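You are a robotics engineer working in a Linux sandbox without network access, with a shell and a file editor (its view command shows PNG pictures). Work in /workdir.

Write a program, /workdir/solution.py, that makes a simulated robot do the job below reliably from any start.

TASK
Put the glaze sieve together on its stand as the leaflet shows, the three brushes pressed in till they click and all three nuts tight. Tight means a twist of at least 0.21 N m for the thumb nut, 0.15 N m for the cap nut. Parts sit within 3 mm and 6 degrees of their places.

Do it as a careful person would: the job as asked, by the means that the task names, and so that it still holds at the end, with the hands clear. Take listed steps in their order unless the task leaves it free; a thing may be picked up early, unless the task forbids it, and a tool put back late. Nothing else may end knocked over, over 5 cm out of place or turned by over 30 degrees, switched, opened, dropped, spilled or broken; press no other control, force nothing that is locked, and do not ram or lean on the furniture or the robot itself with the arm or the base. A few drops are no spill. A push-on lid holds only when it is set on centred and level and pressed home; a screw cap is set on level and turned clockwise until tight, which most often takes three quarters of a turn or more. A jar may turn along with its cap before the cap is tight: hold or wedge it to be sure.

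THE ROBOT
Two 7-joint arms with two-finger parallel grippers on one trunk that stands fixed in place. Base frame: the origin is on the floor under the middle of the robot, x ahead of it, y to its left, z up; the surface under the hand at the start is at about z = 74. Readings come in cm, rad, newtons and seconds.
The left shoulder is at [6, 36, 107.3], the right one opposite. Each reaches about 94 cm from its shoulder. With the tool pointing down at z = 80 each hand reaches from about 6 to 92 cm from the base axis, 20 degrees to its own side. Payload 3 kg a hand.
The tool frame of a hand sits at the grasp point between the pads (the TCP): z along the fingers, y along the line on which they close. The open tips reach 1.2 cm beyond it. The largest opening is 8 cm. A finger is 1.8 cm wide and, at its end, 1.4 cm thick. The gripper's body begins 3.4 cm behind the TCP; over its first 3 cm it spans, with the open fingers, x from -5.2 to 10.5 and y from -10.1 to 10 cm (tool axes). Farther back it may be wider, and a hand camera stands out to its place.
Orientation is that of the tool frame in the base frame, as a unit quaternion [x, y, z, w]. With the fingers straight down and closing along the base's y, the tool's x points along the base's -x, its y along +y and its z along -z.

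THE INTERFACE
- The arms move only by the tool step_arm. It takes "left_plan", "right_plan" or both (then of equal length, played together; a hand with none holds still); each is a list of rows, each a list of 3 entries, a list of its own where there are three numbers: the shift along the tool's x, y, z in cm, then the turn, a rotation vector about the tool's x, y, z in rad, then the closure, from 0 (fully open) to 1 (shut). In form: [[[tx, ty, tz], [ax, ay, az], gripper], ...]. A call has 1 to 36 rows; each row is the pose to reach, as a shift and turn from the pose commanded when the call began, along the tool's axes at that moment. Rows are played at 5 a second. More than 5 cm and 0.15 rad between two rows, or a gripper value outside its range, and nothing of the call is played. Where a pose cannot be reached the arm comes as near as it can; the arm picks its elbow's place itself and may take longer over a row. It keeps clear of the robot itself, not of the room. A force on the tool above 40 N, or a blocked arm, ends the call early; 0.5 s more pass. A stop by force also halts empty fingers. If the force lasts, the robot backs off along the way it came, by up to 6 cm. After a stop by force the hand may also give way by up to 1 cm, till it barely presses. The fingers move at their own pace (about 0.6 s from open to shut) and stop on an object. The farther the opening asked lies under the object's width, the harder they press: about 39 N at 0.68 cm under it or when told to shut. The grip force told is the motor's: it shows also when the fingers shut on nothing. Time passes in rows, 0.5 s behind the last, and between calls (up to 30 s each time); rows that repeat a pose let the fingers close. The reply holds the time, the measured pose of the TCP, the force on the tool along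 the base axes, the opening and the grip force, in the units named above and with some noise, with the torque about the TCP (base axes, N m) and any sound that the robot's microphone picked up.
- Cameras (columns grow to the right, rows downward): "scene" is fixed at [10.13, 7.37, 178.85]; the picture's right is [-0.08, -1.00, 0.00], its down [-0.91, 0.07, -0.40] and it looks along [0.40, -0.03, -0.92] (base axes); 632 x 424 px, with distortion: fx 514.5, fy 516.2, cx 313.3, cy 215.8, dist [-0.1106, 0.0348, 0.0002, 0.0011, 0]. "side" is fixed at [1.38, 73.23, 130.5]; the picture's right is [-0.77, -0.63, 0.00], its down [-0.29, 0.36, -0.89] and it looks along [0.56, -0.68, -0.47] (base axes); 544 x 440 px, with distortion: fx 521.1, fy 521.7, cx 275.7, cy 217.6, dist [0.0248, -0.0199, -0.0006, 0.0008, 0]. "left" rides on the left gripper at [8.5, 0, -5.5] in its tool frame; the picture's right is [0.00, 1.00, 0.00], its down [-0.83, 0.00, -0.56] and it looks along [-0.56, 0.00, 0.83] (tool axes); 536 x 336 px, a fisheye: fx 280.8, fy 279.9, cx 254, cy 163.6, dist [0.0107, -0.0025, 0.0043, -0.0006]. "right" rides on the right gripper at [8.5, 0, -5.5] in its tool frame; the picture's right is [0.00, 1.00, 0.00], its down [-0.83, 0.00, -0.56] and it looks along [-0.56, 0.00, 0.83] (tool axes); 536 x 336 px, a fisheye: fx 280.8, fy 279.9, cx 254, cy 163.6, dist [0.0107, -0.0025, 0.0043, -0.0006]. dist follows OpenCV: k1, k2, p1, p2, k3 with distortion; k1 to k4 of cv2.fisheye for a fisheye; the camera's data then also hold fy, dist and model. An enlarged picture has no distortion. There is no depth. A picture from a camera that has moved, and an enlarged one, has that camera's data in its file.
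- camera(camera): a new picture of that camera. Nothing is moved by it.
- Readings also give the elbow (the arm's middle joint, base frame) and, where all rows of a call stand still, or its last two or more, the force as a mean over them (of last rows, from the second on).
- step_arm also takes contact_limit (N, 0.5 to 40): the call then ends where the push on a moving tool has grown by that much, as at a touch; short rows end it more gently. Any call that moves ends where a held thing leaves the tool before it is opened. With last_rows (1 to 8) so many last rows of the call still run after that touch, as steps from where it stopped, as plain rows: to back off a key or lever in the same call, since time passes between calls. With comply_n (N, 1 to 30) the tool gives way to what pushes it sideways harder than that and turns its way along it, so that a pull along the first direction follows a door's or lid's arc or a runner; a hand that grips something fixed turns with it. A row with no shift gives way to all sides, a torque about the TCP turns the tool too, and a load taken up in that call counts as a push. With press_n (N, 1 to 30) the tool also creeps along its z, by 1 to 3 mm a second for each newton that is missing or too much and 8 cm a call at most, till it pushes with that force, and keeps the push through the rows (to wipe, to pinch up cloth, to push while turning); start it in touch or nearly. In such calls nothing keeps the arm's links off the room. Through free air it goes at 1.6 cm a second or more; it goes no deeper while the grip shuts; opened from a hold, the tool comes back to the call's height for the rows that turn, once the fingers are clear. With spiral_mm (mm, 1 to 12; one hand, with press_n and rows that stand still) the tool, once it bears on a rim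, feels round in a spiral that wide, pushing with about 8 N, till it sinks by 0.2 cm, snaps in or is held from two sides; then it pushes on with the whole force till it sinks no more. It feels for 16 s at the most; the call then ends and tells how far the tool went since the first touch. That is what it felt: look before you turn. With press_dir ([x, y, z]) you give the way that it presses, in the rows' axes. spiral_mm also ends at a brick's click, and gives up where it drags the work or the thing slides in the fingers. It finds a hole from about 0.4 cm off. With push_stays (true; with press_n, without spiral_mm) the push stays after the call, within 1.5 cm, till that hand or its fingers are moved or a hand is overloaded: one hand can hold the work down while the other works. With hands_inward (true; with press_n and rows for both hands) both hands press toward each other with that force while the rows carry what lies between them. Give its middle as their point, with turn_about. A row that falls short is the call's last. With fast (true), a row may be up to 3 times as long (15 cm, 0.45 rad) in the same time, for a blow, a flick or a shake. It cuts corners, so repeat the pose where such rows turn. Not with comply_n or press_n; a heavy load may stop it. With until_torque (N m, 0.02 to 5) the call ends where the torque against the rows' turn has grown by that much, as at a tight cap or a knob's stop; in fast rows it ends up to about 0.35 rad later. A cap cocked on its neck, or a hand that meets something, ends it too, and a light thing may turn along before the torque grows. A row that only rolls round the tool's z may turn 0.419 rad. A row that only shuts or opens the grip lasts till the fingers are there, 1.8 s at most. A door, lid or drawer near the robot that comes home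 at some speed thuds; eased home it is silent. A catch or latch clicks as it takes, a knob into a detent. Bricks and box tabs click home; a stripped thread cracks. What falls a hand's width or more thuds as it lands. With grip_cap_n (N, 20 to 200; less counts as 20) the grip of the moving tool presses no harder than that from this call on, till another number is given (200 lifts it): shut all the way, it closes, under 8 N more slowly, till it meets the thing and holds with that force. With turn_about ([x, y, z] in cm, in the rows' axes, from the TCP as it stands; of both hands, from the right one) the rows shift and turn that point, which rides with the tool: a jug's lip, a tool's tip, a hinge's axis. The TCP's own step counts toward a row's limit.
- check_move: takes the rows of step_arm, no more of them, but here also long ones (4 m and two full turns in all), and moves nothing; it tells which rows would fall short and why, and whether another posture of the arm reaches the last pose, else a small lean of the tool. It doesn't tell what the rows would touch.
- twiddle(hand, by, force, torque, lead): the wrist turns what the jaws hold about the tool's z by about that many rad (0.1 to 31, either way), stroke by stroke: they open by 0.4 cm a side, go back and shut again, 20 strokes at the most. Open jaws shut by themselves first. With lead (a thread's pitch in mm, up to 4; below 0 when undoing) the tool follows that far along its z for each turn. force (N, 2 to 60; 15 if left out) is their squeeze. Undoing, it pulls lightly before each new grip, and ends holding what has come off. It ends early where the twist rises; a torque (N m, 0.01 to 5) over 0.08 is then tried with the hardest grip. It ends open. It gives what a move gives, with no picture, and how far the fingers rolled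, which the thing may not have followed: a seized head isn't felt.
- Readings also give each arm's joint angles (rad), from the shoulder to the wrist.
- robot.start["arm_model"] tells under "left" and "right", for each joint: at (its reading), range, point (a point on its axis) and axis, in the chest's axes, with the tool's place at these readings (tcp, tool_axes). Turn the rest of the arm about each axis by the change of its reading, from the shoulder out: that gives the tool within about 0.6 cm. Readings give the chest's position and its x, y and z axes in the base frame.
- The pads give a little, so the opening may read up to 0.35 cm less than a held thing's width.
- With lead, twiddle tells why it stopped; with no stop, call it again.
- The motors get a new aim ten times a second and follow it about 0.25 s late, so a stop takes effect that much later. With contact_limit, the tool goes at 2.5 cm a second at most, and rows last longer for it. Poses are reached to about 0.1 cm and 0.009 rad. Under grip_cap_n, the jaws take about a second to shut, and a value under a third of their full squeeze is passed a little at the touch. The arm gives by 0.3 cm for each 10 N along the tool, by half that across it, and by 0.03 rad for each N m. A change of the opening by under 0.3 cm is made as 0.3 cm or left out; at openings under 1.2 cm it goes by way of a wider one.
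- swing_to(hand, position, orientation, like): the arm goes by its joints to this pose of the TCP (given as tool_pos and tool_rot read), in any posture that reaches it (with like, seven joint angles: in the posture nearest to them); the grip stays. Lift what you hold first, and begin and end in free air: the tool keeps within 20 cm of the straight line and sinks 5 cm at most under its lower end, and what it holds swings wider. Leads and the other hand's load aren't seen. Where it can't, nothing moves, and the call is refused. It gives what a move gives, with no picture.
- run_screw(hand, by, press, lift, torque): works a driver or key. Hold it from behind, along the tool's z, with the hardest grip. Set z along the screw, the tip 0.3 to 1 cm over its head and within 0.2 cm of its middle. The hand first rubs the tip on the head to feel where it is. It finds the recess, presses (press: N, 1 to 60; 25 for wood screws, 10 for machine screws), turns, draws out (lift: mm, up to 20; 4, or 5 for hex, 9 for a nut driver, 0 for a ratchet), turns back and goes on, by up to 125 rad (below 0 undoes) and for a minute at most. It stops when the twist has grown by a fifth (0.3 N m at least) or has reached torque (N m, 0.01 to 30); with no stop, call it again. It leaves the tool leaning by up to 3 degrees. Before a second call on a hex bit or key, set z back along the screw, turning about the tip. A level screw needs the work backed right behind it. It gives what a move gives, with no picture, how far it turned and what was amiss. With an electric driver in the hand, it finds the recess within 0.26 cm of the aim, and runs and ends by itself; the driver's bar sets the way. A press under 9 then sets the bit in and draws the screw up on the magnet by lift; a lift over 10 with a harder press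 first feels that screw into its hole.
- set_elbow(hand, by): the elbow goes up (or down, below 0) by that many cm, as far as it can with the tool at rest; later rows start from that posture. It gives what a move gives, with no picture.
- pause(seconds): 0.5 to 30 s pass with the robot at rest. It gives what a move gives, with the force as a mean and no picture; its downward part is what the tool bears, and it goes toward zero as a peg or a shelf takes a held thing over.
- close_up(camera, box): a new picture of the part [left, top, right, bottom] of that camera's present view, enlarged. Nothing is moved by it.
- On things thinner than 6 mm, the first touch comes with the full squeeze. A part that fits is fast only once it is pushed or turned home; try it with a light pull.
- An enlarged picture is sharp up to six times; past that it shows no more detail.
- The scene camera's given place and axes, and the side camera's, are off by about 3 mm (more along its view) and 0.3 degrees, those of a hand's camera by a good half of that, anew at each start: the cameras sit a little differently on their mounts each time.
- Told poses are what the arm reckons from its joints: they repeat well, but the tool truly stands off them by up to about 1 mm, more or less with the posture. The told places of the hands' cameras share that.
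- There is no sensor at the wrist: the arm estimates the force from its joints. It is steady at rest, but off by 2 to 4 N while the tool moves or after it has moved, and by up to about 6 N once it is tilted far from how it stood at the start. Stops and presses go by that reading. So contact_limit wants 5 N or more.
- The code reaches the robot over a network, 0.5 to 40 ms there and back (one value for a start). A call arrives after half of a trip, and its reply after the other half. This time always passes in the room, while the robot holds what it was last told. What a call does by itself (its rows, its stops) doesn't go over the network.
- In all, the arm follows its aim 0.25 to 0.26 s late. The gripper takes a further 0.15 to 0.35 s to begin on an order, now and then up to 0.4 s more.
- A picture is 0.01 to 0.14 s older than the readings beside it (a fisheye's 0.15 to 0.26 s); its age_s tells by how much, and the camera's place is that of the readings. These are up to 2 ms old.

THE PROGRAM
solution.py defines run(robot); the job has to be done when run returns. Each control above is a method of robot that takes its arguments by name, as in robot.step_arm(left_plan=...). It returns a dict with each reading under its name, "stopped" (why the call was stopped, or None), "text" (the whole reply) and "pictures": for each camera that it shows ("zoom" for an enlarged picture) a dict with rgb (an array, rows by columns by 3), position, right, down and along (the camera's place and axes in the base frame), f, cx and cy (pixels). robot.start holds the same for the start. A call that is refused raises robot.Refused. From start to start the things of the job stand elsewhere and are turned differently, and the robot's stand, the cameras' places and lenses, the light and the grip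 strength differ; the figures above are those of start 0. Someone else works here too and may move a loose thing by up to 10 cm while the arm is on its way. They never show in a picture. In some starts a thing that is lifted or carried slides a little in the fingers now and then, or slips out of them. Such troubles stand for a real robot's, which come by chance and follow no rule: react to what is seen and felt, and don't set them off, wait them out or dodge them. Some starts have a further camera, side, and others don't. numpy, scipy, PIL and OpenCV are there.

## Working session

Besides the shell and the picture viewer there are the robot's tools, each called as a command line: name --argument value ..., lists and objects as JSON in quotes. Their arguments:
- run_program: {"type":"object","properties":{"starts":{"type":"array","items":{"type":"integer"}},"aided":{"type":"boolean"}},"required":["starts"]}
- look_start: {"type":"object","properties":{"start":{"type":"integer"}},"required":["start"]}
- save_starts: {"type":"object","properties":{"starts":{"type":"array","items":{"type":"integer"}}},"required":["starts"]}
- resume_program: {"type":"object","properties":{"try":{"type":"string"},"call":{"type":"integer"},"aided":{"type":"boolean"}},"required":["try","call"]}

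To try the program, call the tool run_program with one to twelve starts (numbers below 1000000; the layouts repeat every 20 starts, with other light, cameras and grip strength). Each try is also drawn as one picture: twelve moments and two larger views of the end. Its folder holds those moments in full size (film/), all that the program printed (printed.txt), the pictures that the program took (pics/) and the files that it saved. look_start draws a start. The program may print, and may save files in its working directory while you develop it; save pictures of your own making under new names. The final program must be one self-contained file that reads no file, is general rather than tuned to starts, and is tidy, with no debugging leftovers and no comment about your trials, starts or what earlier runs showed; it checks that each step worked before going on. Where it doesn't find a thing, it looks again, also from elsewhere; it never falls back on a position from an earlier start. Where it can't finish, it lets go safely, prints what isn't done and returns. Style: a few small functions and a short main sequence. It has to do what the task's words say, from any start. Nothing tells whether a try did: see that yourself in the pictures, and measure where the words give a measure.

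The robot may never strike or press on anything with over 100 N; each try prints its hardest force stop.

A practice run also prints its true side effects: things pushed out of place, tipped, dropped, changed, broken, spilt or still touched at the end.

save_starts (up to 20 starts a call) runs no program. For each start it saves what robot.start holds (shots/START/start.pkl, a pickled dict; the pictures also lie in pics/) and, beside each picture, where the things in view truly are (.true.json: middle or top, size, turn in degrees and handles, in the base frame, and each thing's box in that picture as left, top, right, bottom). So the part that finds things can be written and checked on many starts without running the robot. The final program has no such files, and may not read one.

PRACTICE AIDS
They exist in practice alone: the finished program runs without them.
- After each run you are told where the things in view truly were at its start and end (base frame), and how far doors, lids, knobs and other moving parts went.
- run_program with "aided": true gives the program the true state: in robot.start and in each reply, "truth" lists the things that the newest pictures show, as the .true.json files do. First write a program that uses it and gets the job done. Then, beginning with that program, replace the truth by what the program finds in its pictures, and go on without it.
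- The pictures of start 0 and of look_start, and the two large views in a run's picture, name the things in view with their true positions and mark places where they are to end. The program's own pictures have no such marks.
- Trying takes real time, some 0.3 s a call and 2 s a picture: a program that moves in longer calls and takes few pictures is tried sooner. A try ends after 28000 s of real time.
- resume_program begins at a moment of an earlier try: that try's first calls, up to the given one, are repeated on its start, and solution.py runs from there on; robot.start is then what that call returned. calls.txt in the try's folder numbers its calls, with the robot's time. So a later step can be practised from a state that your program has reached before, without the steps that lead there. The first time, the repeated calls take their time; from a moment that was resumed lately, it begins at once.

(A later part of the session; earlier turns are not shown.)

run_program --starts '[2002,2003,2009,2010,2011,2012,2014,2019,2025,2027,2033,2036]'

```text
start 2002: the program ran to its end; ended at 1574 s after 681 calls; force stops 1, the hardest at 40 N; side effects: none; picture: runs/077_start2002/film.png
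truly, at the start (base frame, cm): mesh screen middle [39.9, 26.7, 75.8], turned -170.0 degrees; brush rotor middle [43.0, -15.5, 78.9], turned -30.0 degrees; sieve hopper middle [60.2, 35.0, 77.0], turned -56.0 degrees; sieve bridge middle [70.0, -24.0, 74.6], turned -88.0 degrees; brass bush middle [58.6, -13.0, 75.1], turned -155.0 degrees; sieve crank middle [51.3, -35.2, 76.3], turned 98.0 degrees; sieve brush middle [81.4, -28.4, 75.7], turned -111.0 degrees; sieve brush middle [75.6, -15.1, 75.7], turned 36.0 degrees; sieve brush middle [79.8, -22.2, 75.7], turned -157.0 degrees; thumb nut middle [72.9, 1.0, 74.7], turned -166.0 degrees; thumb nut middle [62.9, -20.4, 74.7], turned -136.0 degrees; cap nut middle [45.3, 5.1, 74.9], turned 92.0 degrees; catch bowl middle [57.5, 2.6, 76.3], turned 2.0 degrees; leaflet middle [89.9, 4.3, 87.3], turned -86.0 degrees
truly, at the end (base frame, cm): mesh screen middle [57.5, 2.6, 82.2], turned -159.0 degrees; brush rotor middle [58.3, 2.5, 87.1], turned -90.0 degrees; sieve hopper middle [57.5, 2.5, 84.0], turned -92.0 degrees; sieve bridge middle [57.5, 2.6, 87.6], turned -87.0 degrees; brass bush middle [57.5, 2.6, 88.2], turned -103.0 degrees; sieve crank middle [57.7, 0.1, 91.9], turned -85.0 degrees; sieve brush middle [55.8, -0.3, 82.6], turned -23.0 degrees; sieve brush middle [60.8, 2.5, 82.6], turned -143.0 degrees; sieve brush middle [55.9, 5.4, 82.6], turned 101.0 degrees; thumb nut middle [57.2, 12.3, 89.0], turned -53.0 degrees; thumb nut middle [57.9, -7.1, 89.0], turned -114.0 degrees; cap nut middle [57.5, 2.5, 91.7], turned -144.0 degrees
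Mishap: the screen is not where it was.
The sieve is together.

start 2003: the program ran to its end; ended at 1634 s after 754 calls; force stops 0; side effects: none; picture: runs/077_start2003/film.png
truly, at the start (base frame, cm): mesh screen middle [47.4, 21.7, 75.8], turned 177.0 degrees; brush rotor middle [35.3, -29.8, 78.9], turned -66.0 degrees; sieve hopper middle [64.8, 14.8, 77.0], turned -106.0 degrees; sieve bridge middle [49.6, -39.6, 74.6], turned -92.0 degrees; brass bush middle [41.5, -41.8, 75.1], turned 61.0 degrees; sieve crank middle [62.7, -19.7, 76.3], turned 52.0 degrees; sieve brush middle [41.9, -3.9, 75.7], turned 15.0 degrees; sieve brush middle [37.0, -8.4, 75.7], turned 79.0 degrees; sieve brush middle [58.7, -32.1, 75.7], turned -149.0 degrees; thumb nut middle [67.0, -10.0, 74.7], turned 107.0 degrees; thumb nut middle [43.2, 4.7, 74.7], turned 90.0 degrees; cap nut middle [31.8, -0.1, 74.9], turned -104.0 degrees; catch bowl middle [52.6, -5.3, 76.3], turned -6.0 degrees; leaflet middle [84.6, -10.3, 87.3], turned -95.0 degrees
truly, at the end (base frame, cm): mesh screen middle [52.6, -5.2, 82.2], turned 174.0 degrees; brush rotor middle [53.4, -5.3, 87.1], turned -100.0 degrees; sieve hopper middle [52.6, -5.3, 84.0], turned -109.0 degrees; sieve bridge middle [52.6, -5.3, 87.6], turned -97.0 degrees; brass bush middle [52.6, -5.2, 88.1], turned 34.0 degrees; sieve crank middle [52.4, -7.7, 91.9], turned -94.0 degrees; sieve brush middle [55.8, -5.7, 82.6], turned -122.0 degrees; sieve brush middle [51.4, -2.1, 82.6], turned 143.0 degrees; sieve brush middle [50.5, -7.7, 82.6], turned 35.0 degrees; thumb nut middle [51.5, -15.0, 89.0], turned 53.0 degrees; thumb nut middle [53.6, 4.3, 89.0], turned 89.0 degrees; cap nut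 middle [52.6, -5.2, 91.7], turned 27.0 degrees
Mishap: the bush slipped out of the fingers.
Mishap: the left arm refused a move (row 1 steps farther than a row can; nothing moved).
The sieve is together.

start 2009: the program ran to its end; ended at 1483 s after 672 calls; force stops 1, the hardest at 40 N; side effects: none; picture: runs/077_start2009/film.png
truly, at the start (base frame, cm): mesh screen middle [48.3, 28.8, 75.8], turned 98.0 degrees; brush rotor middle [44.7, -12.8, 78.9], turned -4.0 degrees; sieve hopper middle [68.2, 31.4, 77.0], turned 92.0 degrees; sieve bridge middle [71.6, -24.9, 74.6], turned -97.0 degrees; brass bush middle [59.7, -25.3, 75.1], turned 77.0 degrees; sieve crank middle [85.7, -24.2, 76.3], turned -160.0 degrees; sieve brush middle [42.0, -24.2, 75.7], turned -106.0 degrees; sieve brush middle [53.0, -33.9, 75.7], turned 165.0 degrees; sieve brush middle [73.2, -4.3, 75.7], turned -53.0 degrees; thumb nut middle [48.2, 9.9, 74.7], turned -39.0 degrees; thumb nut middle [55.0, -13.7, 74.7], turned 105.0 degrees; cap nut middle [45.5, 5.1, 74.9], turned -3.0 degrees; catch bowl middle [63.1, 4.2, 76.3], turned -6.0 degrees
truly, at the end (base frame, cm): mesh screen middle [63.1, 4.3, 82.2], turned 83.0 degrees; brush rotor middle [63.9, 4.2, 87.1], turned -96.0 degrees; sieve hopper middle [63.1, 4.3, 84.0], turned 68.0 degrees; sieve bridge middle [63.1, 4.2, 87.6], turned -95.0 degrees; brass bush middle [63.2, 4.3, 88.2], turned 101.0 degrees; sieve crank middle [63.1, 1.8, 91.9], turned -91.0 degrees; sieve brush middle [61.8, 7.4, 82.7], turned -51.0 degrees; sieve brush middle [61.1, 1.7, 82.6], turned -14.0 degrees; sieve brush middle [66.4, 4.0, 82.6], turned 24.0 degrees; thumb nut middle [64.0, 13.9, 89.0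], turned -119.0 degrees; thumb nut middle [62.1, -5.4, 89.0], turned 90.0 degrees; cap nut middle [63.1, 4.3, 91.7], turned -85.0 degrees
The sieve is together.

start 2010: the program ran to its end; ended at 1488 s after 663 calls; force stops 0; side effects: none; picture: runs/077_start2010/film.png
truly, at the start (base frame, cm): mesh screen middle [49.1, 31.5, 75.8], turned -13.0 degrees; brush rotor middle [39.4, -20.0, 78.9], turned 61.0 degrees; sieve hopper middle [67.1, 18.9, 77.0], turned -16.0 degrees; sieve bridge middle [61.4, -20.9, 74.6], turned -180.0 degrees; brass bush middle [47.3, -26.6, 75.1], turned 155.0 degrees; sieve crank middle [72.9, -38.3, 76.3], turned -152.0 degrees; sieve brush middle [48.7, -32.1, 75.7], turned -120.0 degrees; sieve brush middle [72.4, -1.8, 75.7], turned -143.0 degrees; sieve brush middle [62.9, -38.3, 75.7], turned 79.0 degrees; thumb nut middle [44.0, 8.4, 74.7], turned 161.0 degrees; thumb nut middle [43.2, 1.0, 74.7], turned 123.0 degrees; cap nut middle [68.8, 4.2, 74.9], turned -27.0 degrees; catch bowl middle [57.4, -2.3, 76.3], turned -11.0 degrees
truly, at the end (base frame, cm): mesh screen middle [57.3, -2.4, 82.2], turned -34.0 degrees; brush rotor middle [58.1, -2.6, 87.1], turned -104.0 degrees; sieve hopper middle [57.3, -2.3, 84.0], turned -16.0 degrees; sieve bridge middle [57.3, -2.4, 87.6], turned 79.0 degrees; brass bush middle [57.3, -2.4, 88.2], turned 175.0 degrees; sieve crank middle [56.9, -4.9, 91.9], turned -98.0 degrees; sieve brush middle [60.5, -3.2, 82.6], turned 167.0 degrees; sieve brush middle [55.0, -4.8, 82.6], turned 146.0 degrees; sieve brush middle [56.4, 0.8, 82.6], turned 114.0 degrees; thumb nut middle [59.1, 7.2, 89.0], turned 156.0 degrees; thumb nut middle [55.6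, -11.9, 89.0], turned 66.0 degrees; cap nut middle [57.3, -2.4, 91.7], turned 86.0 degrees
The sieve is together.

start 2011: the program ran to its end; ended at 1657 s after 750 calls; force stops 1, the hardest at 40 N; side effects: none; picture: runs/077_start2011/film.png
truly, at the start (base frame, cm): mesh screen middle [48.5, 24.3, 75.8], turned -4.0 degrees; brush rotor middle [54.7, -33.2, 78.9], turned 140.0 degrees; sieve hopper middle [65.3, 28.7, 77.0], turned 99.0 degrees; sieve bridge middle [73.0, -24.2, 74.6], turned -53.0 degrees; brass bush middle [86.4, -18.4, 75.1], turned -94.0 degrees; sieve crank middle [52.4, -12.9, 76.3], turned -116.0 degrees; sieve brush middle [79.9, 18.4, 75.7], turned -163.0 degrees; sieve brush middle [53.3, 5.9, 75.7], turned -151.0 degrees; sieve brush middle [56.1, -21.1, 75.7], turned 47.0 degrees; thumb nut middle [42.3, 10.9, 74.7], turned -9.0 degrees; thumb nut middle [53.1, -1.6, 74.7], turned -179.0 degrees; cap nut middle [70.9, -8.6, 74.9], turned -55.0 degrees
truly, at the end (base frame, cm): mesh screen middle [63.0, 7.0, 82.2], turned 10.0 degrees; brush rotor middle [63.8, 7.1, 87.1], turned -83.0 degrees; sieve hopper middle [63.0, 7.0, 84.0], turned 133.0 degrees; sieve bridge middle [63.0, 7.1, 87.6], turned 100.0 degrees; brass bush middle [63.0, 7.0, 88.1], turned -112.0 degrees; sieve crank middle [63.5, 4.5, 91.9], turned -78.0 degrees; sieve brush middle [66.3, 7.4, 82.6], turned 43.0 degrees; sieve brush middle [61.7, 3.9, 82.6], turned -73.0 degrees; sieve brush middle [61.0, 9.6, 82.6], turned 92.0 degrees; thumb nut middle [64.6, -2.5, 89.0], turned 53.0 degrees; thumb nut middle [61.5, 16.7, 89.0], turned 65.0 degrees; cap nut middle [63.0, 7.0, 91.7], turned 24.0 degrees
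Mishap: the screen slipped out of the fingers.
Mishap: the left hand was held up on its way.
The sieve is together.

start 2012: the program ran to its end; ended at 1528 s after 658 calls; force stops 0; side effects: none; picture: runs/077_start2012/film.png
truly, at the start (base frame, cm): mesh screen middle [46.8, 28.5, 75.8], turned -151.0 degrees; brush rotor middle [40.3, -24.5, 78.9], turned -163.0 degrees; sieve hopper middle [66.3, 26.1, 77.0], turned 101.0 degrees; sieve bridge middle [75.4, -34.5, 74.6], turned -91.0 degrees; brass bush middle [47.2, -15.2, 75.1], turned -61.0 degrees; sieve crank middle [66.9, -29.4, 76.3], turned -20.0 degrees; sieve brush middle [73.4, -6.1, 75.7], turned 167.0 degrees; sieve brush middle [50.2, -25.7, 75.7], turned -34.0 degrees; sieve brush middle [55.0, -41.2, 75.7], turned 84.0 degrees; thumb nut middle [72.8, -0.6, 74.7], turned -18.0 degrees; thumb nut middle [41.8, -9.9, 74.7], turned -85.0 degrees; cap nut middle [49.5, -36.6, 74.9], turned 130.0 degrees; catch bowl middle [61.0, -2.1, 76.3], turned -3.0 degrees
truly, at the end (base frame, cm): mesh screen middle [61.0, -2.0, 82.2], turned -154.0 degrees; brush rotor middle [61.8, -2.1, 87.1], turned -95.0 degrees; sieve hopper middle [61.0, -2.0, 84.0], turned 70.0 degrees; sieve bridge middle [60.9, -2.1, 87.6], turned -93.0 degrees; brass bush middle [60.9, -2.1, 88.1], turned -45.0 degrees; sieve crank middle [61.0, -4.6, 91.9], turned -89.0 degrees; sieve brush middle [64.2, -2.3, 82.6], turned 6.0 degrees; sieve brush middle [59.5, 0.9, 82.7], turned 42.0 degrees; sieve brush middle [59.1, -4.7, 82.6], turned -87.0 degrees; thumb nut middle [61.4, 7.6, 89.0], turned -161.0 degrees; thumb nut middle [60.5, -11.8, 89.0], turned -111.0 degrees; cap nut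 middle [60.9, -2.1, 91.7], turned -162.0 degrees
The sieve is together.

start 2014: the program ran to its end; ended at 1499 s after 668 calls; force stops 1, the hardest at 40 N; side effects: none; picture: runs/077_start2014/film.png
truly, at the start (base frame, cm): mesh screen middle [44.5, 14.5, 75.8], turned -178.0 degrees; brush rotor middle [59.9, -35.8, 78.9], turned -89.0 degrees; sieve hopper middle [66.1, 24.3, 77.0], turned -72.0 degrees; sieve bridge middle [68.3, -14.7, 74.6], turned -87.0 degrees; brass bush middle [41.8, -22.0, 75.1], turned 135.0 degrees; sieve crank middle [43.9, -39.0, 76.3], turned -46.0 degrees; sieve brush middle [41.6, -16.2, 75.7], turned 31.0 degrees; sieve brush middle [68.8, -31.0, 75.7], turned 61.0 degrees; sieve brush middle [41.1, -28.0, 75.7], turned 112.0 degrees; thumb nut middle [59.1, 10.1, 74.7], turned 8.0 degrees; thumb nut middle [32.5, -28.1, 74.7], turned 67.0 degrees; cap nut middle [34.1, -15.4, 74.9], turned 8.0 degrees; catch bowl middle [54.9, -9.2, 76.3], turned -9.0 degrees; leaflet middle [86.2, -14.1, 87.3], turned -102.0 degrees
truly, at the end (base frame, cm): mesh screen middle [55.0, -9.1, 82.2], turned -178.0 degrees; brush rotor middle [55.7, -9.3, 87.1], turned -104.0 degrees; sieve hopper middle [54.9, -9.2, 84.0], turned -150.0 degrees; sieve bridge middle [54.9, -9.2, 87.6], turned -99.0 degrees; brass bush middle [54.9, -9.1, 88.2], turned 157.0 degrees; sieve crank middle [54.5, -11.5, 91.9], turned -98.0 degrees; sieve brush middle [58.2, -9.9, 82.7], turned -13.0 degrees; sieve brush middle [52.7, -11.5, 82.6], turned -103.0 degrees; sieve brush middle [54.1, -6.0, 82.6], turned 159.0 degrees; thumb nut middle [56.4, 0.4, 89.0], turned -16.0 degrees; thumb nut middle [53.3, -18.8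, 89.0], turned 34.0 degrees; cap nut middle [54.8, -9.1, 91.7], turned 10.0 degrees
Mishap: the right arm refused a move (row 1 steps farther than a row can; nothing moved).
The sieve is together.

start 2019: the program ran to its end; ended at 1473 s after 644 calls; force stops 1, the hardest at 40 N; side effects: none; picture: runs/077_start2019/film.png
truly, at the start (base frame, cm): mesh screen middle [45.5, 38.0, 75.8], turned -159.0 degrees; brush rotor middle [42.6, -32.4, 78.9], turned 173.0 degrees; sieve hopper middle [64.6, 28.5, 77.0], turned 66.0 degrees; sieve bridge middle [56.2, -34.7, 74.6], turned 87.0 degrees; brass bush middle [48.7, -14.2, 75.1], turned -137.0 degrees; sieve crank middle [43.8, -1.5, 76.3], turned 107.0 degrees; sieve brush middle [54.2, -8.3, 75.7], turned -50.0 degrees; sieve brush middle [79.8, -19.2, 75.7], turned -26.0 degrees; sieve brush middle [46.1, -24.2, 75.7], turned 86.0 degrees; thumb nut middle [42.2, -10.5, 74.7], turned -171.0 degrees; thumb nut middle [38.0, 9.9, 74.7], turned -161.0 degrees; cap nut middle [35.6, -10.5, 74.9], turned -138.0 degrees; catch bowl middle [55.4, 5.3, 76.3], turned -4.0 degrees
truly, at the end (base frame, cm): mesh screen middle [55.3, 5.3, 82.2], turned 176.0 degrees; brush rotor middle [56.1, 5.2, 87.1], turned -97.0 degrees; sieve hopper middle [55.4, 5.3, 84.0], turned 74.0 degrees; sieve bridge middle [55.4, 5.3, 87.6], turned 86.0 degrees; brass bush middle [55.3, 5.3, 88.1], turned -117.0 degrees; sieve crank middle [55.3, 2.8, 91.9], turned -92.0 degrees; sieve brush middle [53.3, 2.7, 82.6], turned 98.0 degrees; sieve brush middle [58.6, 4.9, 82.6], turned 46.0 degrees; sieve brush middle [54.0, 8.4, 82.6], turned 160.0 degrees; thumb nut middle [54.8, -4.4, 89.0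], turned 146.0 degrees; thumb nut middle [56.0, 15.0, 89.0], turned -162.0 degrees; cap nut middle [55.3, 5.3, 91.7], turned 118.0 degrees
The sieve is together.

start 2025: the program ran to its end; ended at 1510 s after 672 calls; force stops 0; side effects: none; picture: runs/077_start2025/film.png
truly, at the start (base frame, cm): mesh screen middle [51.7, 46.2, 75.8], turned -114.0 degrees; brush rotor middle [55.0, -12.0, 78.9], turned -59.0 degrees; sieve hopper middle [72.7, 34.9, 77.0], turned 111.0 degrees; sieve bridge middle [70.8, -29.8, 74.6], turned 143.0 degrees; brass bush middle [54.2, -22.2, 75.1], turned 115.0 degrees; sieve crank middle [78.2, 10.4, 76.3], turned 97.0 degrees; sieve brush middle [58.6, -2.2, 75.7], turned -8.0 degrees; sieve brush middle [48.2, 8.5, 75.7], turned -162.0 degrees; sieve brush middle [76.4, 1.7, 75.7], turned 42.0 degrees; thumb nut middle [53.6, 24.4, 74.7], turned -163.0 degrees; thumb nut middle [48.0, 25.4, 74.7], turned 31.0 degrees; cap nut middle [82.3, -8.3, 74.9], turned -55.0 degrees; catch bowl middle [66.7, 12.1, 76.3], turned 2.0 degrees
truly, at the end (base frame, cm): mesh screen middle [66.8, 12.0, 82.2], turned -141.0 degrees; brush rotor middle [67.6, 12.0, 87.1], turned -90.0 degrees; sieve hopper middle [66.8, 12.1, 84.0], turned 136.0 degrees; sieve bridge middle [66.7, 12.0, 87.6], turned -87.0 degrees; brass bush middle [66.8, 12.0, 88.2], turned 95.0 degrees; sieve crank middle [67.0, 9.5, 91.9], turned -85.0 degrees; sieve brush middle [70.1, 12.0, 82.6], turned 115.0 degrees; sieve brush middle [65.1, 14.9, 82.6], turned 8.0 degrees; sieve brush middle [65.1, 9.2, 82.6], turned 101.0 degrees; thumb nut middle [66.4, 21.8, 89.0], turned -177.0 degrees; thumb nut middle [67.1, 2.4, 89.0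], turned -11.0 degrees; cap nut middle [66.8, 12.0, 91.7], turned -98.0 degrees
The sieve is together.

start 2027: the program ran to its end; ended at 2230 s after 1142 calls; force stops 1, the hardest at 40 N; side effects: none; picture: runs/077_start2027/film.png
truly, at the start (base frame, cm): mesh screen middle [38.6, 37.7, 75.8], turned 13.0 degrees; brush rotor middle [43.6, -11.4, 78.9], turned -125.0 degrees; sieve hopper middle [56.8, 35.4, 77.0], turned -95.0 degrees; sieve bridge middle [53.6, -14.3, 74.6], turned -96.0 degrees; brass bush middle [39.2, -25.9, 75.1], turned -158.0 degrees; sieve crank middle [68.8, -19.2, 76.3], turned -177.0 degrees; sieve brush middle [30.6, -25.4, 75.7], turned 155.0 degrees; sieve brush middle [42.1, 2.2, 75.7], turned 151.0 degrees; sieve brush middle [69.0, -11.9, 75.7], turned -54.0 degrees; thumb nut middle [61.5, -2.0, 74.7], turned 43.0 degrees; thumb nut middle [60.5, 5.2, 74.7], turned 128.0 degrees; cap nut middle [65.1, 22.6, 74.9], turned -103.0 degrees; catch bowl middle [50.7, 12.3, 76.3], turned -1.0 degrees; leaflet middle [78.1, 14.9, 87.3], turned -90.0 degrees
truly, at the end (base frame, cm): mesh screen middle [50.7, 12.3, 82.2], turned 35.0 degrees; brush rotor middle [51.5, 12.3, 87.1], turned -95.0 degrees; sieve hopper middle [50.7, 12.3, 84.0], turned 5.0 degrees; sieve bridge middle [50.7, 12.3, 87.6], turned -91.0 degrees; brass bush middle [50.7, 12.3, 88.1], turned -136.0 degrees; sieve crank middle [50.7, 9.8, 91.9], turned -90.0 degrees; sieve brush middle [54.0, 12.0, 82.6], turned 18.0 degrees; sieve brush middle [49.3, 15.3, 82.6], turned 27.0 degrees; sieve brush middle [48.8, 9.6, 82.6], turned 2.0 degrees; thumb nut middle [50.8, 22.0, 89.0], turned -34.0 degrees; thumb nut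 middle [50.5, 2.6, 89.0], turned -75.0 degrees; cap nut middle [50.7, 12.3, 91.7], turned -96.0 degrees
Mishap: the thumb nut slipped out of the fingers.
Mishap: the screen slipped out of the fingers.
Mishap: the hopper slipped out of the fingers.
Mishap: the bridge does not go in.
The sieve is together.

start 2033: the program ran to its end; ended at 1601 s after 671 calls; force stops 0; side effects: none; picture: runs/077_start2033/film.png
truly, at the start (base frame, cm): mesh screen middle [53.6, 24.1, 75.8], turned -114.0 degrees; brush rotor middle [51.1, -13.3, 78.9], turned 104.0 degrees; sieve hopper middle [79.5, 24.3, 77.0], turned -5.0 degrees; sieve bridge middle [76.3, -20.1, 74.6], turned -120.0 degrees; brass bush middle [53.3, -31.4, 75.1], turned -118.0 degrees; sieve crank middle [78.0, -5.4, 76.3], turned 170.0 degrees; sieve brush middle [61.8, -18.1, 75.7], turned -107.0 degrees; sieve brush middle [46.1, -23.8, 75.7], turned -24.0 degrees; sieve brush middle [43.3, -34.7, 75.7], turned 22.0 degrees; thumb nut middle [56.9, 7.1, 74.7], turned 165.0 degrees; thumb nut middle [67.0, 26.8, 74.7], turned 158.0 degrees; cap nut middle [44.9, -1.8, 74.9], turned 134.0 degrees
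truly, at the end (base frame, cm): mesh screen middle [66.0, 1.0, 82.2], turned -124.0 degrees; brush rotor middle [66.9, 0.8, 87.1], turned -102.0 degrees; sieve hopper middle [66.1, 0.9, 84.0], turned -3.0 degrees; sieve bridge middle [66.1, 0.9, 87.6], turned -100.0 degrees; brass bush middle [66.1, 1.0, 88.2], turned -116.0 degrees; sieve crank middle [65.8, -1.5, 91.9], turned -97.0 degrees; sieve brush middle [63.8, -1.5, 82.6], turned 82.0 degrees; sieve brush middle [69.3, 0.3, 82.6], turned -95.0 degrees; sieve brush middle [65.1, 4.1, 82.6], turned 89.0 degrees; thumb nut middle [67.8, 10.5, 89.0], turned 126.0 degrees; thumb nut middle [64.4, -8.6, 89.0], turned 121.0 degrees; cap nut middle [66.1, 1.0, 91.7], turned 145.0 degrees
The sieve is together.

start 2036: the program ran to its end; ended at 1407 s after 639 calls; force stops 0; side effects: none; picture: runs/077_start2036/film.png
truly, at the start (base frame, cm): mesh screen middle [36.8, 13.2, 75.8], turned 1.0 degrees; brush rotor middle [33.0, -23.1, 78.9], turned 126.0 degrees; sieve hopper middle [57.1, 23.2, 77.0], turned 9.0 degrees; sieve bridge middle [67.4, -14.8, 74.6], turned 86.0 degrees; brass bush middle [56.1, -24.8, 75.1], turned -145.0 degrees; sieve crank middle [63.0, -33.8, 76.3], turned 60.0 degrees; sieve brush middle [57.4, -18.4, 75.7], turned -10.0 degrees; sieve brush middle [43.9, -41.6, 75.7], turned -79.0 degrees; sieve brush middle [43.0, -25.5, 75.7], turned 127.0 degrees; thumb nut middle [67.6, 3.3, 74.7], turned 141.0 degrees; thumb nut middle [32.0, 2.7, 74.7], turned -166.0 degrees; cap nut middle [48.6, -19.8, 74.9], turned -1.0 degrees; leaflet middle [82.6, -8.0, 87.3], turned -93.0 degrees; catch bowl middle [51.3, -3.1, 76.3], turned -6.0 degrees
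truly, at the end (base frame, cm): mesh screen middle [51.4, -3.1, 82.2], turned 15.0 degrees; brush rotor middle [52.1, -3.2, 87.1], turned -99.0 degrees; sieve hopper middle [51.4, -3.1, 84.0], turned -45.0 degrees; sieve bridge middle [51.3, -3.1, 87.6], turned 85.0 degrees; brass bush middle [51.3, -3.0, 88.2], turned -111.0 degrees; sieve crank middle [51.0, -5.5, 91.9], turned -94.0 degrees; sieve brush middle [49.4, -5.7, 82.6], turned -129.0 degrees; sieve brush middle [50.2, 0.0, 82.6], turned 22.0 degrees; sieve brush middle [54.7, -3.6, 82.8], turned 58.0 degrees; thumb nut middle [52.3, 6.5, 89.0], turned -119.0 degrees; thumb nut middle [50.3, -12.8, 89.0], turned 134.0 degrees; cap nut middle [51.2, -3.0, 91.7], turned 136.0 degrees
The sieve is together.
```

```bash
cd /workdir && ls runs/077_start2036 | head; head -5 runs/077_start2036/calls.txt; for d in runs/077_*; do echo "$d clicks: $(grep -ci click $d/calls.txt) thuds: $(grep -ci thud $d/calls.txt)"; done; grep -n -i -B3 -A30 "def press_brush\|def click" solution.py | head -150; cat ends.py
```

```text
calls.txt
film
film.png
pics
printed.txt
solution.py
1 0.0 s camera
2 0.1 s camera
3 0.8 s step_arm
4 5.2 s step_arm
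5 6.2 s set_elbow
runs/077_start2002 clicks: 0 thuds: 0
runs/077_start2003 clicks: 0 thuds: 0
runs/077_start2009 clicks: 0 thuds: 0
runs/077_start2010 clicks: 0 thuds: 0
runs/077_start2011 clicks: 0 thuds: 0
runs/077_start2012 clicks: 0 thuds: 0
runs/077_start2014 clicks: 0 thuds: 0
runs/077_start2019 clicks: 0 thuds: 0
runs/077_start2025 clicks: 0 thuds: 0
runs/077_start2027 clicks: 0 thuds: 0
runs/077_start2033 clicks: 0 thuds: 0
runs/077_start2036 clicks: 0 thuds: 0
1465-    mount(bench, "rotor", on=SCREEN, yaw=yaw_of(bench.stand) + 60 - yaw_of(bench.part("screen").frame))
1466-
1467-
1468:def press_brush(bench):
1469-    """Presses the brush that was just set into its ring with the shut fingers, till it clicks.
1470-
1471-    The upright hand backs the shaft meanwhile: else the rotor tips and the screen takes the push.
1472-    """
1473-    brush = bench.mounted[-1]
1474-    outward = bearing(brush.middle - bench.part("rotor").frame[:3, 3])
1475-    above = pose(brush.frame[:3, 3] + (0, 0, 5.25), outward, 190)
1476-    arm = bench.handiest(lambda _: above)
1477-    arm.open(0)
1478-    bench.bring(arm, above)
1479-    for inward, force in ((0.25, 22), (0.4, 28), (0.1, 32), (0.55, 32), (0.25, 34)):
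1480-        if not bench.heard("snap", "click"):
1481-            arm.settle(pose(above[:3, 3] - inward * heading(outward), outward, 180))
1482-            arm.lower(2.5, force)
1483-            arm.move(raised(arm.frame, 0.6), above, step=0.5)
1484-    if not bench.heard("snap", "click"):
1485-        raise Trouble("the brush does not click")
1486-
1487-
1488-def press_bush(bench):
1489-    """Presses the bush home with the finger tips, one on each side of the shaft, and feels how high it stands."""
1490-    place = bench.part("bush").frame[:3, 3] + (0, 0, 3.45)
1491-    arm = bench.handiest(lambda arm: arm.upright(place))
1492-    arm.open(2.1)
1493-    bench.bring(arm, raised(arm.upright(place), 3))
1494-    for force in (26, 32):
1495-        arm.settle(raised(arm.upright(place), 1.2))
1496-        arm.lower(2.8, force)
1497-        if arm.frame[2, 3] < place[2] + 0.2:
1498-            arm.move(raised(arm.frame, 4), step=0.8)
# ends.py RUN: events worth a look in each try
import sys,glob,re
for d in sorted(glob.glob('runs/%s_*'%sys.argv[1])):
    print('==',d[5:])
    name=''
    for l in open(d+'/log.txt'):
        if 'MOUNT' in l: name=l.split('MOUNT ')[1].split(' call')[0]
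        if re.search('leant|blocked|REFUSED|SWING|out of reach|thud|crack|press_bush',l) or 'passed its' in l and 'pressing' not in name or 'TROUBLE' in l and l.split()[2] not in('aim','look_at'):
            print('  ',name,'|',re.sub(' +',' ',l.strip())[:170])
```

View /workdir/runs/077_start2036/film.png

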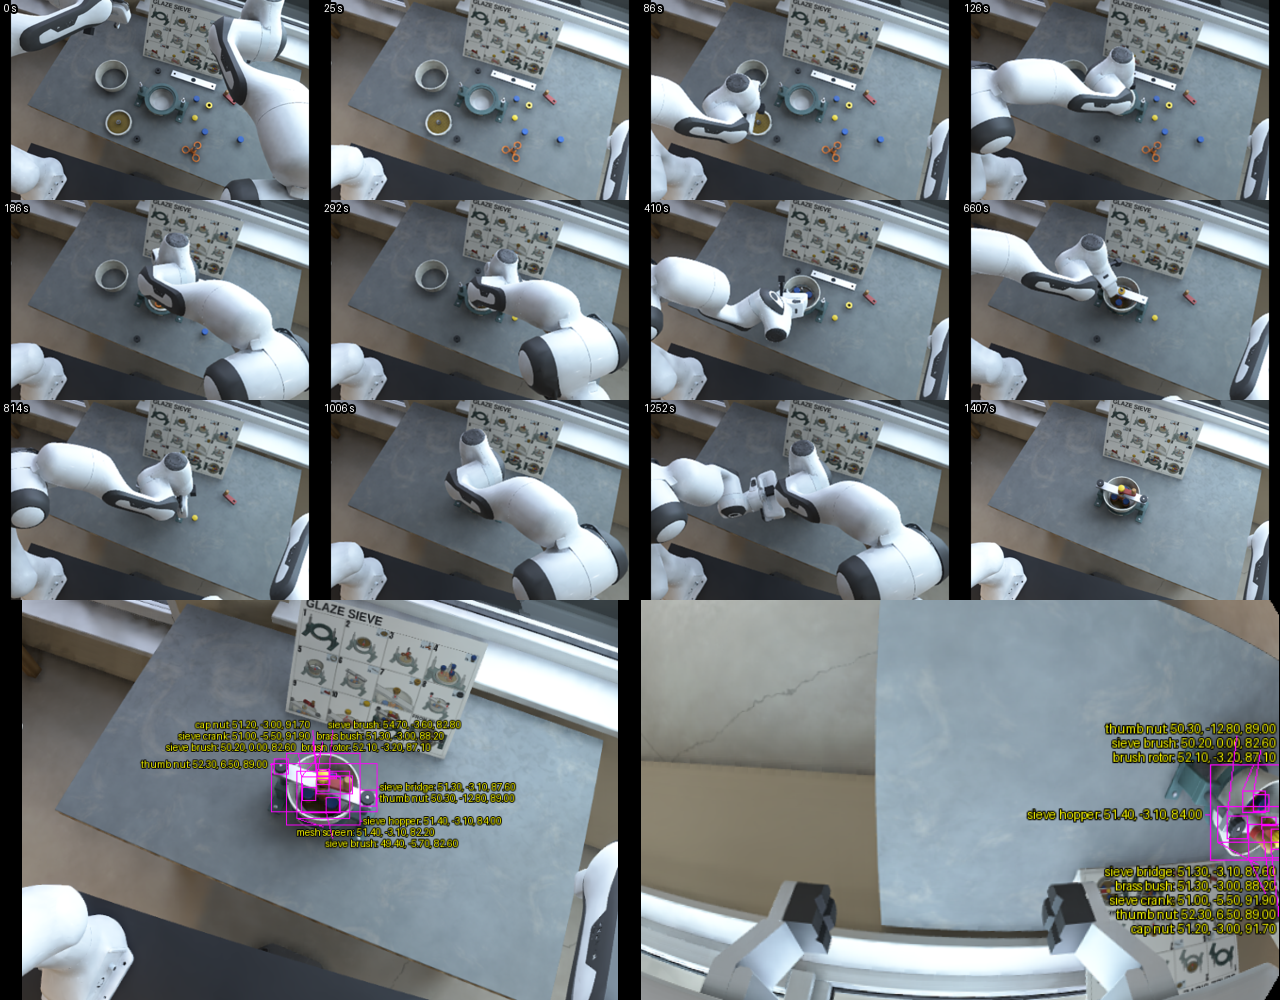

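```bash
cd /workdir && sed -n 1380,1721p solution.py
```

```text
        if short() > 0 and (again or short() < kind.rise / 5):
            arm.feel_in()
        if short() < 0:
            return
        arm.move(raised(goal, kind.rise + kind.slide), step=0.5)
    raise Trouble(f"the {kind.name} does not go in")


def is_seated(bench, arm, part, seat):
    """Looks, from more than one side if need be, whether a part that was let go sits in its place."""
    kind, place = part.kind, arm.frame[:3, 3]
    for turn in (None, -60, 60):
        if turn:
            bench.bring(arm, arm.upright(place + (0, 0, 6), turn))
        picture = arm.view(part.middle, kind.shape.radius + (5 if kind.shape is BRUSH else 1.5))
        if kind.shape is BRUSH:
            find_seat(bench, arm, picture, seat, (kind.shape, part.frame))
        target = nearest_spin(kind, seat.target(kind), part.frame)
        seen, share = best_fit(picture, kind.shape, (target, raised(target, (part.frame - target)[2, 3])),
                               (0.15, 0.15, 0.2, 2, 2, 2), [*bench.things(), arm.body])
        miss = (seen - target)[:3, 3]
        if share > 0.4 and norm(miss[:2]) < 0.4 and -0.4 < miss[2] < kind.slack and tilt_of(seen) < 9:
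            part.frame = target
            return True
    return False


def leave_seated(bench, plan, seat):
    """Lets go of a part that was set in. One that does not stay home is taken again and eased down."""
    arm, kind, hand = plan.arm, plan.arm.load, plan.arm.frame
    for _ in range(3):
        part = let_go(arm, plan.grip.opening)
        if is_seated(bench, arm, part, seat):
            return part
        bench.bring(arm, raised(hand, 0.4))
        arm.grasp(kind, raised(part.frame, 0.4), plan.grip.width)
        arm.feel_in()
    raise Trouble(f"the {kind.name} does not sit in its place")


def mount(bench, name, on=STAND, at=(0, 0), yaw=0, finish=None):
    """Sets a part onto the stand or onto a part that is there; `finish` is done before the hand lets go."""
    base = next((part for part in bench.mounted if on in part.kind.shape), None)
    seat = Seat(on, base.frame if base else bench.stand, pose((*at, 0), yaw))
    bring_forward(bench)
    plan = fetch(bench, name, seat.target(KINDS[name]))
    bench.sounds.clear()
    set_in(bench, plan, seat)
    if finish:
        finish(bench, plan.arm, seat)
    bench.mounted.append(leave_seated(bench, plan, seat))
    bench.tried.clear()
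    if on in ROTOR:
        base.frame = seat.base


def put_away(bench, arm):
    """Puts the held part back where it was taken, if need be from a fresh posture; failing that, in the open."""
    arm.sag = arm.load.slide
    in_the_open = arm.upright(bench.free_spot(arm.load, [arm]))
    for afresh, place in ((False, arm.taken_at), (True, arm.taken_at), (True, in_the_open)):
        with suppress(Trouble):
            if afresh:
                arm.swing([48, 20 * arm.sign, 110])
            stand_down(bench, arm, place)
        if not arm.load:
            return
    raise Trouble(f"the {arm.load.name} can't be put down")


def free_hands(bench):
    """Lets go of everything and takes both hands away."""
    for arm in bench.arms:
        if arm.load:
            put_away(bench, arm)
        if arm.closure == 1:
            arm.open(min(arm.width + 1.5, 8))
        if (rise := TABLE + 15 - arm.frame[2, 3]) > 0:
            arm.follow(arm.line(arm.frame, raised(arm.frame, rise), 1))
    bench.park()


# ---------------------------------------------------------------- the steps

def mount_rotor(bench):
    mount(bench, "rotor", on=SCREEN, yaw=yaw_of(bench.stand) + 60 - yaw_of(bench.part("screen").frame))


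def press_brush(bench):
    """Presses the brush that was just set into its ring with the shut fingers, till it clicks.

    The upright hand backs the shaft meanwhile: else the rotor tips and the screen takes the push.
    """
    brush = bench.mounted[-1]
    outward = bearing(brush.middle - bench.part("rotor").frame[:3, 3])
    above = pose(brush.frame[:3, 3] + (0, 0, 5.25), outward, 190)
    arm = bench.handiest(lambda _: above)
    arm.open(0)
    bench.bring(arm, above)
    for inward, force in ((0.25, 22), (0.4, 28), (0.1, 32), (0.55, 32), (0.25, 34)):
        if not bench.heard("snap", "click"):
            arm.settle(pose(above[:3, 3] - inward * heading(outward), outward, 180))
            arm.lower(2.5, force)
            arm.move(raised(arm.frame, 0.6), above, step=0.5)
    if not bench.heard("snap", "click"):
        raise Trouble("the brush does not click")


def press_bush(bench):
    """Presses the bush home with the finger tips, one on each side of the shaft, and feels how high it stands."""
    place = bench.part("bush").frame[:3, 3] + (0, 0, 3.45)
    arm = bench.handiest(lambda arm: arm.upright(place))
    arm.open(2.1)
    bench.bring(arm, raised(arm.upright(place), 3))
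    for force in (26, 32):
        arm.settle(raised(arm.upright(place), 1.2))
        arm.lower(2.8, force)
        if arm.frame[2, 3] < place[2] + 0.2:
            arm.move(raised(arm.frame, 4), step=0.8)
            return
    raise Trouble("the bush does not go home")


def read_rotor(bench):
    """Measures how the rotor is turned: the square on its shaft leaves four ways, and the rings tell which."""
    rotor = bench.part("rotor")
    square = moved(rotor.frame, SQUARE.middle)
    guesses = [bench.stand @ pose((x, y, rotor.kind.seat), yaw)
               for x, y, yaw in product(both(0.17), both(0.17), range(0, 90, 10))]
    arm = bench.handiest(lambda arm: arm.upright(square))
    arm.open(5)
    for turn in (0, -50, 50):
        bench.bring(arm, arm.upright(square, turn) @ pose((-3, 0, -5.2)))
        others = [*bench.things(rotor), arm.body]
        frame, share = best_fit(arm.view(square, 2.2), SQUARE, guesses, (0.15, 0.15, 0, 0, 0, 4), others)
        if share > 0.68:
            picture = arm.view(rotor.middle, 7)
            rotor.frame = max((frame @ pose(yaw=yaw) for yaw in range(0, 360, 90)),
                              key=lambda way: fit(picture, ROTOR, way, (0, 0, 0, 1.5, 1.5, 1), others, pose(square))[1])
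            return
    raise Trouble("the square of the shaft can't be made out")


def blocking_poses(bench, helper, direction):
    """The way of a level hand whose open fingers go round the knob of a crank that points in this direction."""
    return [helper.home, pose((55, 36 * helper.sign, 108), -90 * helper.sign, 135),
            *(pose(bench.stand[:3, 3] + out * heading(direction) + (0, 0, up), direction + 180, 80)
              for out, up in ((19, 32), (19, 19.2), (11, 19.2), (5.8, 19.2)))]


def turn_to_helper(bench, arm, seat):
    """Turns the crank that was just set on to where one hand can hold it while the other reaches the shaft."""
    now, axis = yaw_of(arm.frame @ arm.held), pose(seat.base[:3, 3])

    def turned(angle):
        return axis @ pose((0, 0, 0.15), angle) @ inv(axis) @ arm.frame

    def effort(option):
        helper, turn = option
        turner = bench.other(helper)
        return (max(map(helper.strain, blocking_poses(bench, helper, now + turn))) + abs(turn) / 150
                + turner.strain(turner.upright(arm.frame[:3, 3])))

    options = [(helper, (yaw_of(bench.stand) + helper.sign * side - now) % 360 - back)
               for helper, side, back in product(bench.arms, (58, 122), (0, 360))]
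    for leeway, (helper, turn) in product((both(8), [0]), sorted(options, key=effort)):
        if (abs(arm.twist(arm.frame[:3, 3], yaw_of(arm.frame)) + turn) < 158
                and arm.reaches(turned(turn), raised(turned(turn), 5))
                and all(helper.reaches(*blocking_poses(bench, helper, now + turn + off)) for off in leeway)):
            arm.move(*map(turned, np.linspace(0, turn, int(abs(turn) / 5) + 2)))
            seat.base = axis @ pose(yaw=turn) @ inv(axis) @ seat.base
            return
    raise Trouble("no hand can hold the crank")


def close_on(bench, arm, nut, look=True):
    """Puts an upright, open hand round a nut that sits on its thread."""
    def hand():
        return arm.upright(nut.frame[:3, 3] + (0, 0, 1.5))
    if gap(arm.frame, hand()) > 1:
        arm.open(4.2)
        bench.bring(arm, raised(hand(), 2.5))
        if look:
            find_nut(arm, nut)
        arm.settle(raised(hand(), 2.5))
    arm.settle(hand())


def find_nut(arm, nut):
    picture, guesses = arm.view(nut.middle, 3.5), (nut.frame, raised(nut.frame, -0.4))
    for aside, least in ((0.1, 0.56), (0.2, 0.4)):
        seen, share = best_fit(picture, nut.kind.shape, guesses, (aside, aside, 0.25, 0, 0, 0), [arm.body])
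        if share > least:
            nut.frame = seen
            return
    raise Trouble(f"the {nut.kind.name} is not on its thread")


def tighten(bench, arm, nut, pitch, torque, height):
    for _ in range(8):
        close_on(bench, arm, nut)
        reply = arm.call("twiddle", hand=arm.side, by=15, force=15, torque=torque, lead=pitch)
        find_nut(arm, nut)
        if "torque asked" in (reply["stopped"] or "") and nut.frame[2, 3] < TABLE + height + 0.25:
            return
    raise Trouble(f"the {nut.kind.name} does not get tight")


def tighten_thumb_nut(bench):
    nut = bench.mounted[-1]
    arm = bench.arms[int(moved(inv(bench.stand), nut.middle)[1] < 0)]
    tighten(bench, arm, nut, pitch=1.25, torque=0.32, height=14.2)


def mount_crank(bench):
    read_rotor(bench)
    mount(bench, "crank", on=SQUARE, yaw=-90, finish=turn_to_helper)


def crank_direction(bench):
    """Sees from above where the crank points. It droops a little as long as its nut is loose."""
    crank = bench.part("crank")
    axis, turns = crank.frame[:3, 3], [pose(yaw=yaw) for yaw in range(0, 360, 5)]
    for view, _, _, hand in bench.viewpoints(axis - (0, 0, 8)):
        with suppress(Trouble):
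            picture = view(axis, 9)
            found = [frame for _, frame in scan(picture, CRANK, turns, axis, 1)[:3]]
            guesses = [frame @ pose(tilt=droop) for frame in (*found, crank.frame) for droop in (0, 5)]
            frame, share = best_fit(picture, CRANK, guesses, (0.2, 0.2, 0, 0, 0, 3), bench.things(crank) + hand)
            if share > 0.48:
                crank.frame = pose(axis, yaw_of(frame))
                return yaw_of(frame)
    raise Trouble("the crank can't be made out on the shaft")


def tighten_cap_nut(bench):
    """One hand turns the cap nut while the other keeps the crank from turning along."""
    nut, direction = bench.part("cap nut"), crank_direction(bench)
    helper = bench.arms[int(wrap(direction - yaw_of(bench.stand)) < 0)]
    arm, (*way, at_knob) = bench.other(helper), blocking_poses(bench, helper, direction)
    close_on(bench, arm, nut)
    if not helper.reaches(*way, at_knob):
        helper.swing(helper.home[:3, 3])
    helper.open(3.4)
    helper.move(*way, step=2.5)
    try:
        helper.creep(at_knob)
        helper.open(2.4)
        tighten(bench, arm, nut, pitch=1.0, torque=0.25, height=16.85)
    finally:
        helper.open(3.4)
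        helper.move(way.pop(), step=1)
        helper.move(*reversed(way))


def point_crank(bench):
    """Turns the crank clockwise by the cap nut till it points to the right, as in the leaflet's view from above.

    The crank and the rotor share the play of the square. A long turn ends early, as a short one is more exact.
    """
    nut = bench.part("cap nut")
    arm = bench.handiest(lambda arm: arm.upright(nut.middle))
    for tolerance in np.linspace(1.6, 4, 8):
        turn = (crank_direction(bench) - yaw_of(bench.stand) + 90 - SQUARE_PLAY / 2) % 360
        if abs(wrap(turn)) < tolerance:
            return
        close_on(bench, arm, nut, look=False)
        stroke = turn if 6 < turn < 60 else (turn - 25) % 360
        arm.call("twiddle", hand=arm.side, by=float(np.radians(stroke)), force=15)
    raise Trouble("the crank does not point to the right")


def bush_has_risen(bench, arm):
    """Looks across the bridge whether there is a gap under the bush's flange."""
    bush, bridge = bench.part("bush"), bench.part("bridge")
    pivot = bench.stand @ pose((0, 0, bush.kind.seat))
    arm.open(7)
    bench.bring(arm, pivot @ pose((-5, 0, 5), 0, 180))
    picture = arm.view(bush.middle, 4)
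    seat, _ = fit(picture, BRIDGE, bridge.frame, (0.15, 0, 0, 0, 0, 0.3), [*bench.things(bridge), arm.body], pivot)
    seen, share = fit(picture, BUSH, seat, (0.03, 0.15, 0.2, 0, 0, 0), [*bench.things(bush), arm.body], pivot)
    return share > 0.5 and (seen - seat)[2, 3] > 0.18


def check_bush(bench):
    """Turning the shaft can draw the bush up. Then the fingers go astride the crank, take the flange and push it back."""
    bush, crank, arm = bench.part("bush"), bench.part("crank"), bench.arms[1]
    if bush_has_risen(bench, arm):
        arm.open(4.2)
        bench.bring(arm, pose(bush.frame[:3, 3] + (0, 0, 2.9), yaw_of(crank.frame) + 180, 180))
        arm.open(0)
        arm.lower(1.1, 26)
        arm.open(4.2)
        if bush_has_risen(bench, arm):
            raise Trouble("the bush stands too high")


STEPS = [
    ("screen", partial(mount, name="screen")),
    ("rotor", mount_rotor),
    *(step for n, ring in enumerate(RINGS, 1) for step in (
        (f"brush {n}", partial(mount, name="brush", on=ROTOR, at=ring)),
        (f"pressing brush {n} in", press_brush))),
    ("hopper", partial(mount, name="hopper", on=SCREEN)),
    ("bridge", partial(mount, name="bridge", yaw=90)),
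    ("bush", partial(mount, name="bush", on=BRIDGE)),
    ("pressing the bush in", press_bush),
    *(step for side, y in (("left", POST), ("right", -POST)) for step in (
        (f"{side} thumb nut", partial(mount, name="thumb nut", at=(0, y))),
        (f"tightening the {side} thumb nut", tighten_thumb_nut))),
    ("crank", mount_crank),
    ("cap nut", partial(mount, name="cap nut", on=SQUARE)),
    ("tightening the cap nut", tighten_cap_nut),
    ("turning the crank to the right", point_crank),
    ("checking that the bush is still home", check_bush)]


def attempt(bench, step):
    """Does a step. After a mishap it lets go, looks where the parts are now and tries again."""
    for mishaps in range(7):
        try:
            if mishaps:
                free_hands(bench)
                bench.survey(thorough=mishaps in (3, 5))
            return step(bench)
        except Trouble as trouble:
            print(f"Mishap: {trouble}.")
    raise Trouble("this step keeps going wrong")


def run(robot):
    bench, to_do = Bench(robot), list(STEPS)
    try:
        get_ready(bench)
        while to_do:
            attempt(bench, to_do[0][1])
            to_do.pop(0)
        print("The sieve is together.")
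    except (Trouble, robot.Refused) as trouble:
        print(f"Stopped: {trouble}. Not done: {', '.join(map(first, to_do))}.")
    with suppress(Trouble, robot.Refused):
        free_hands(bench)
```

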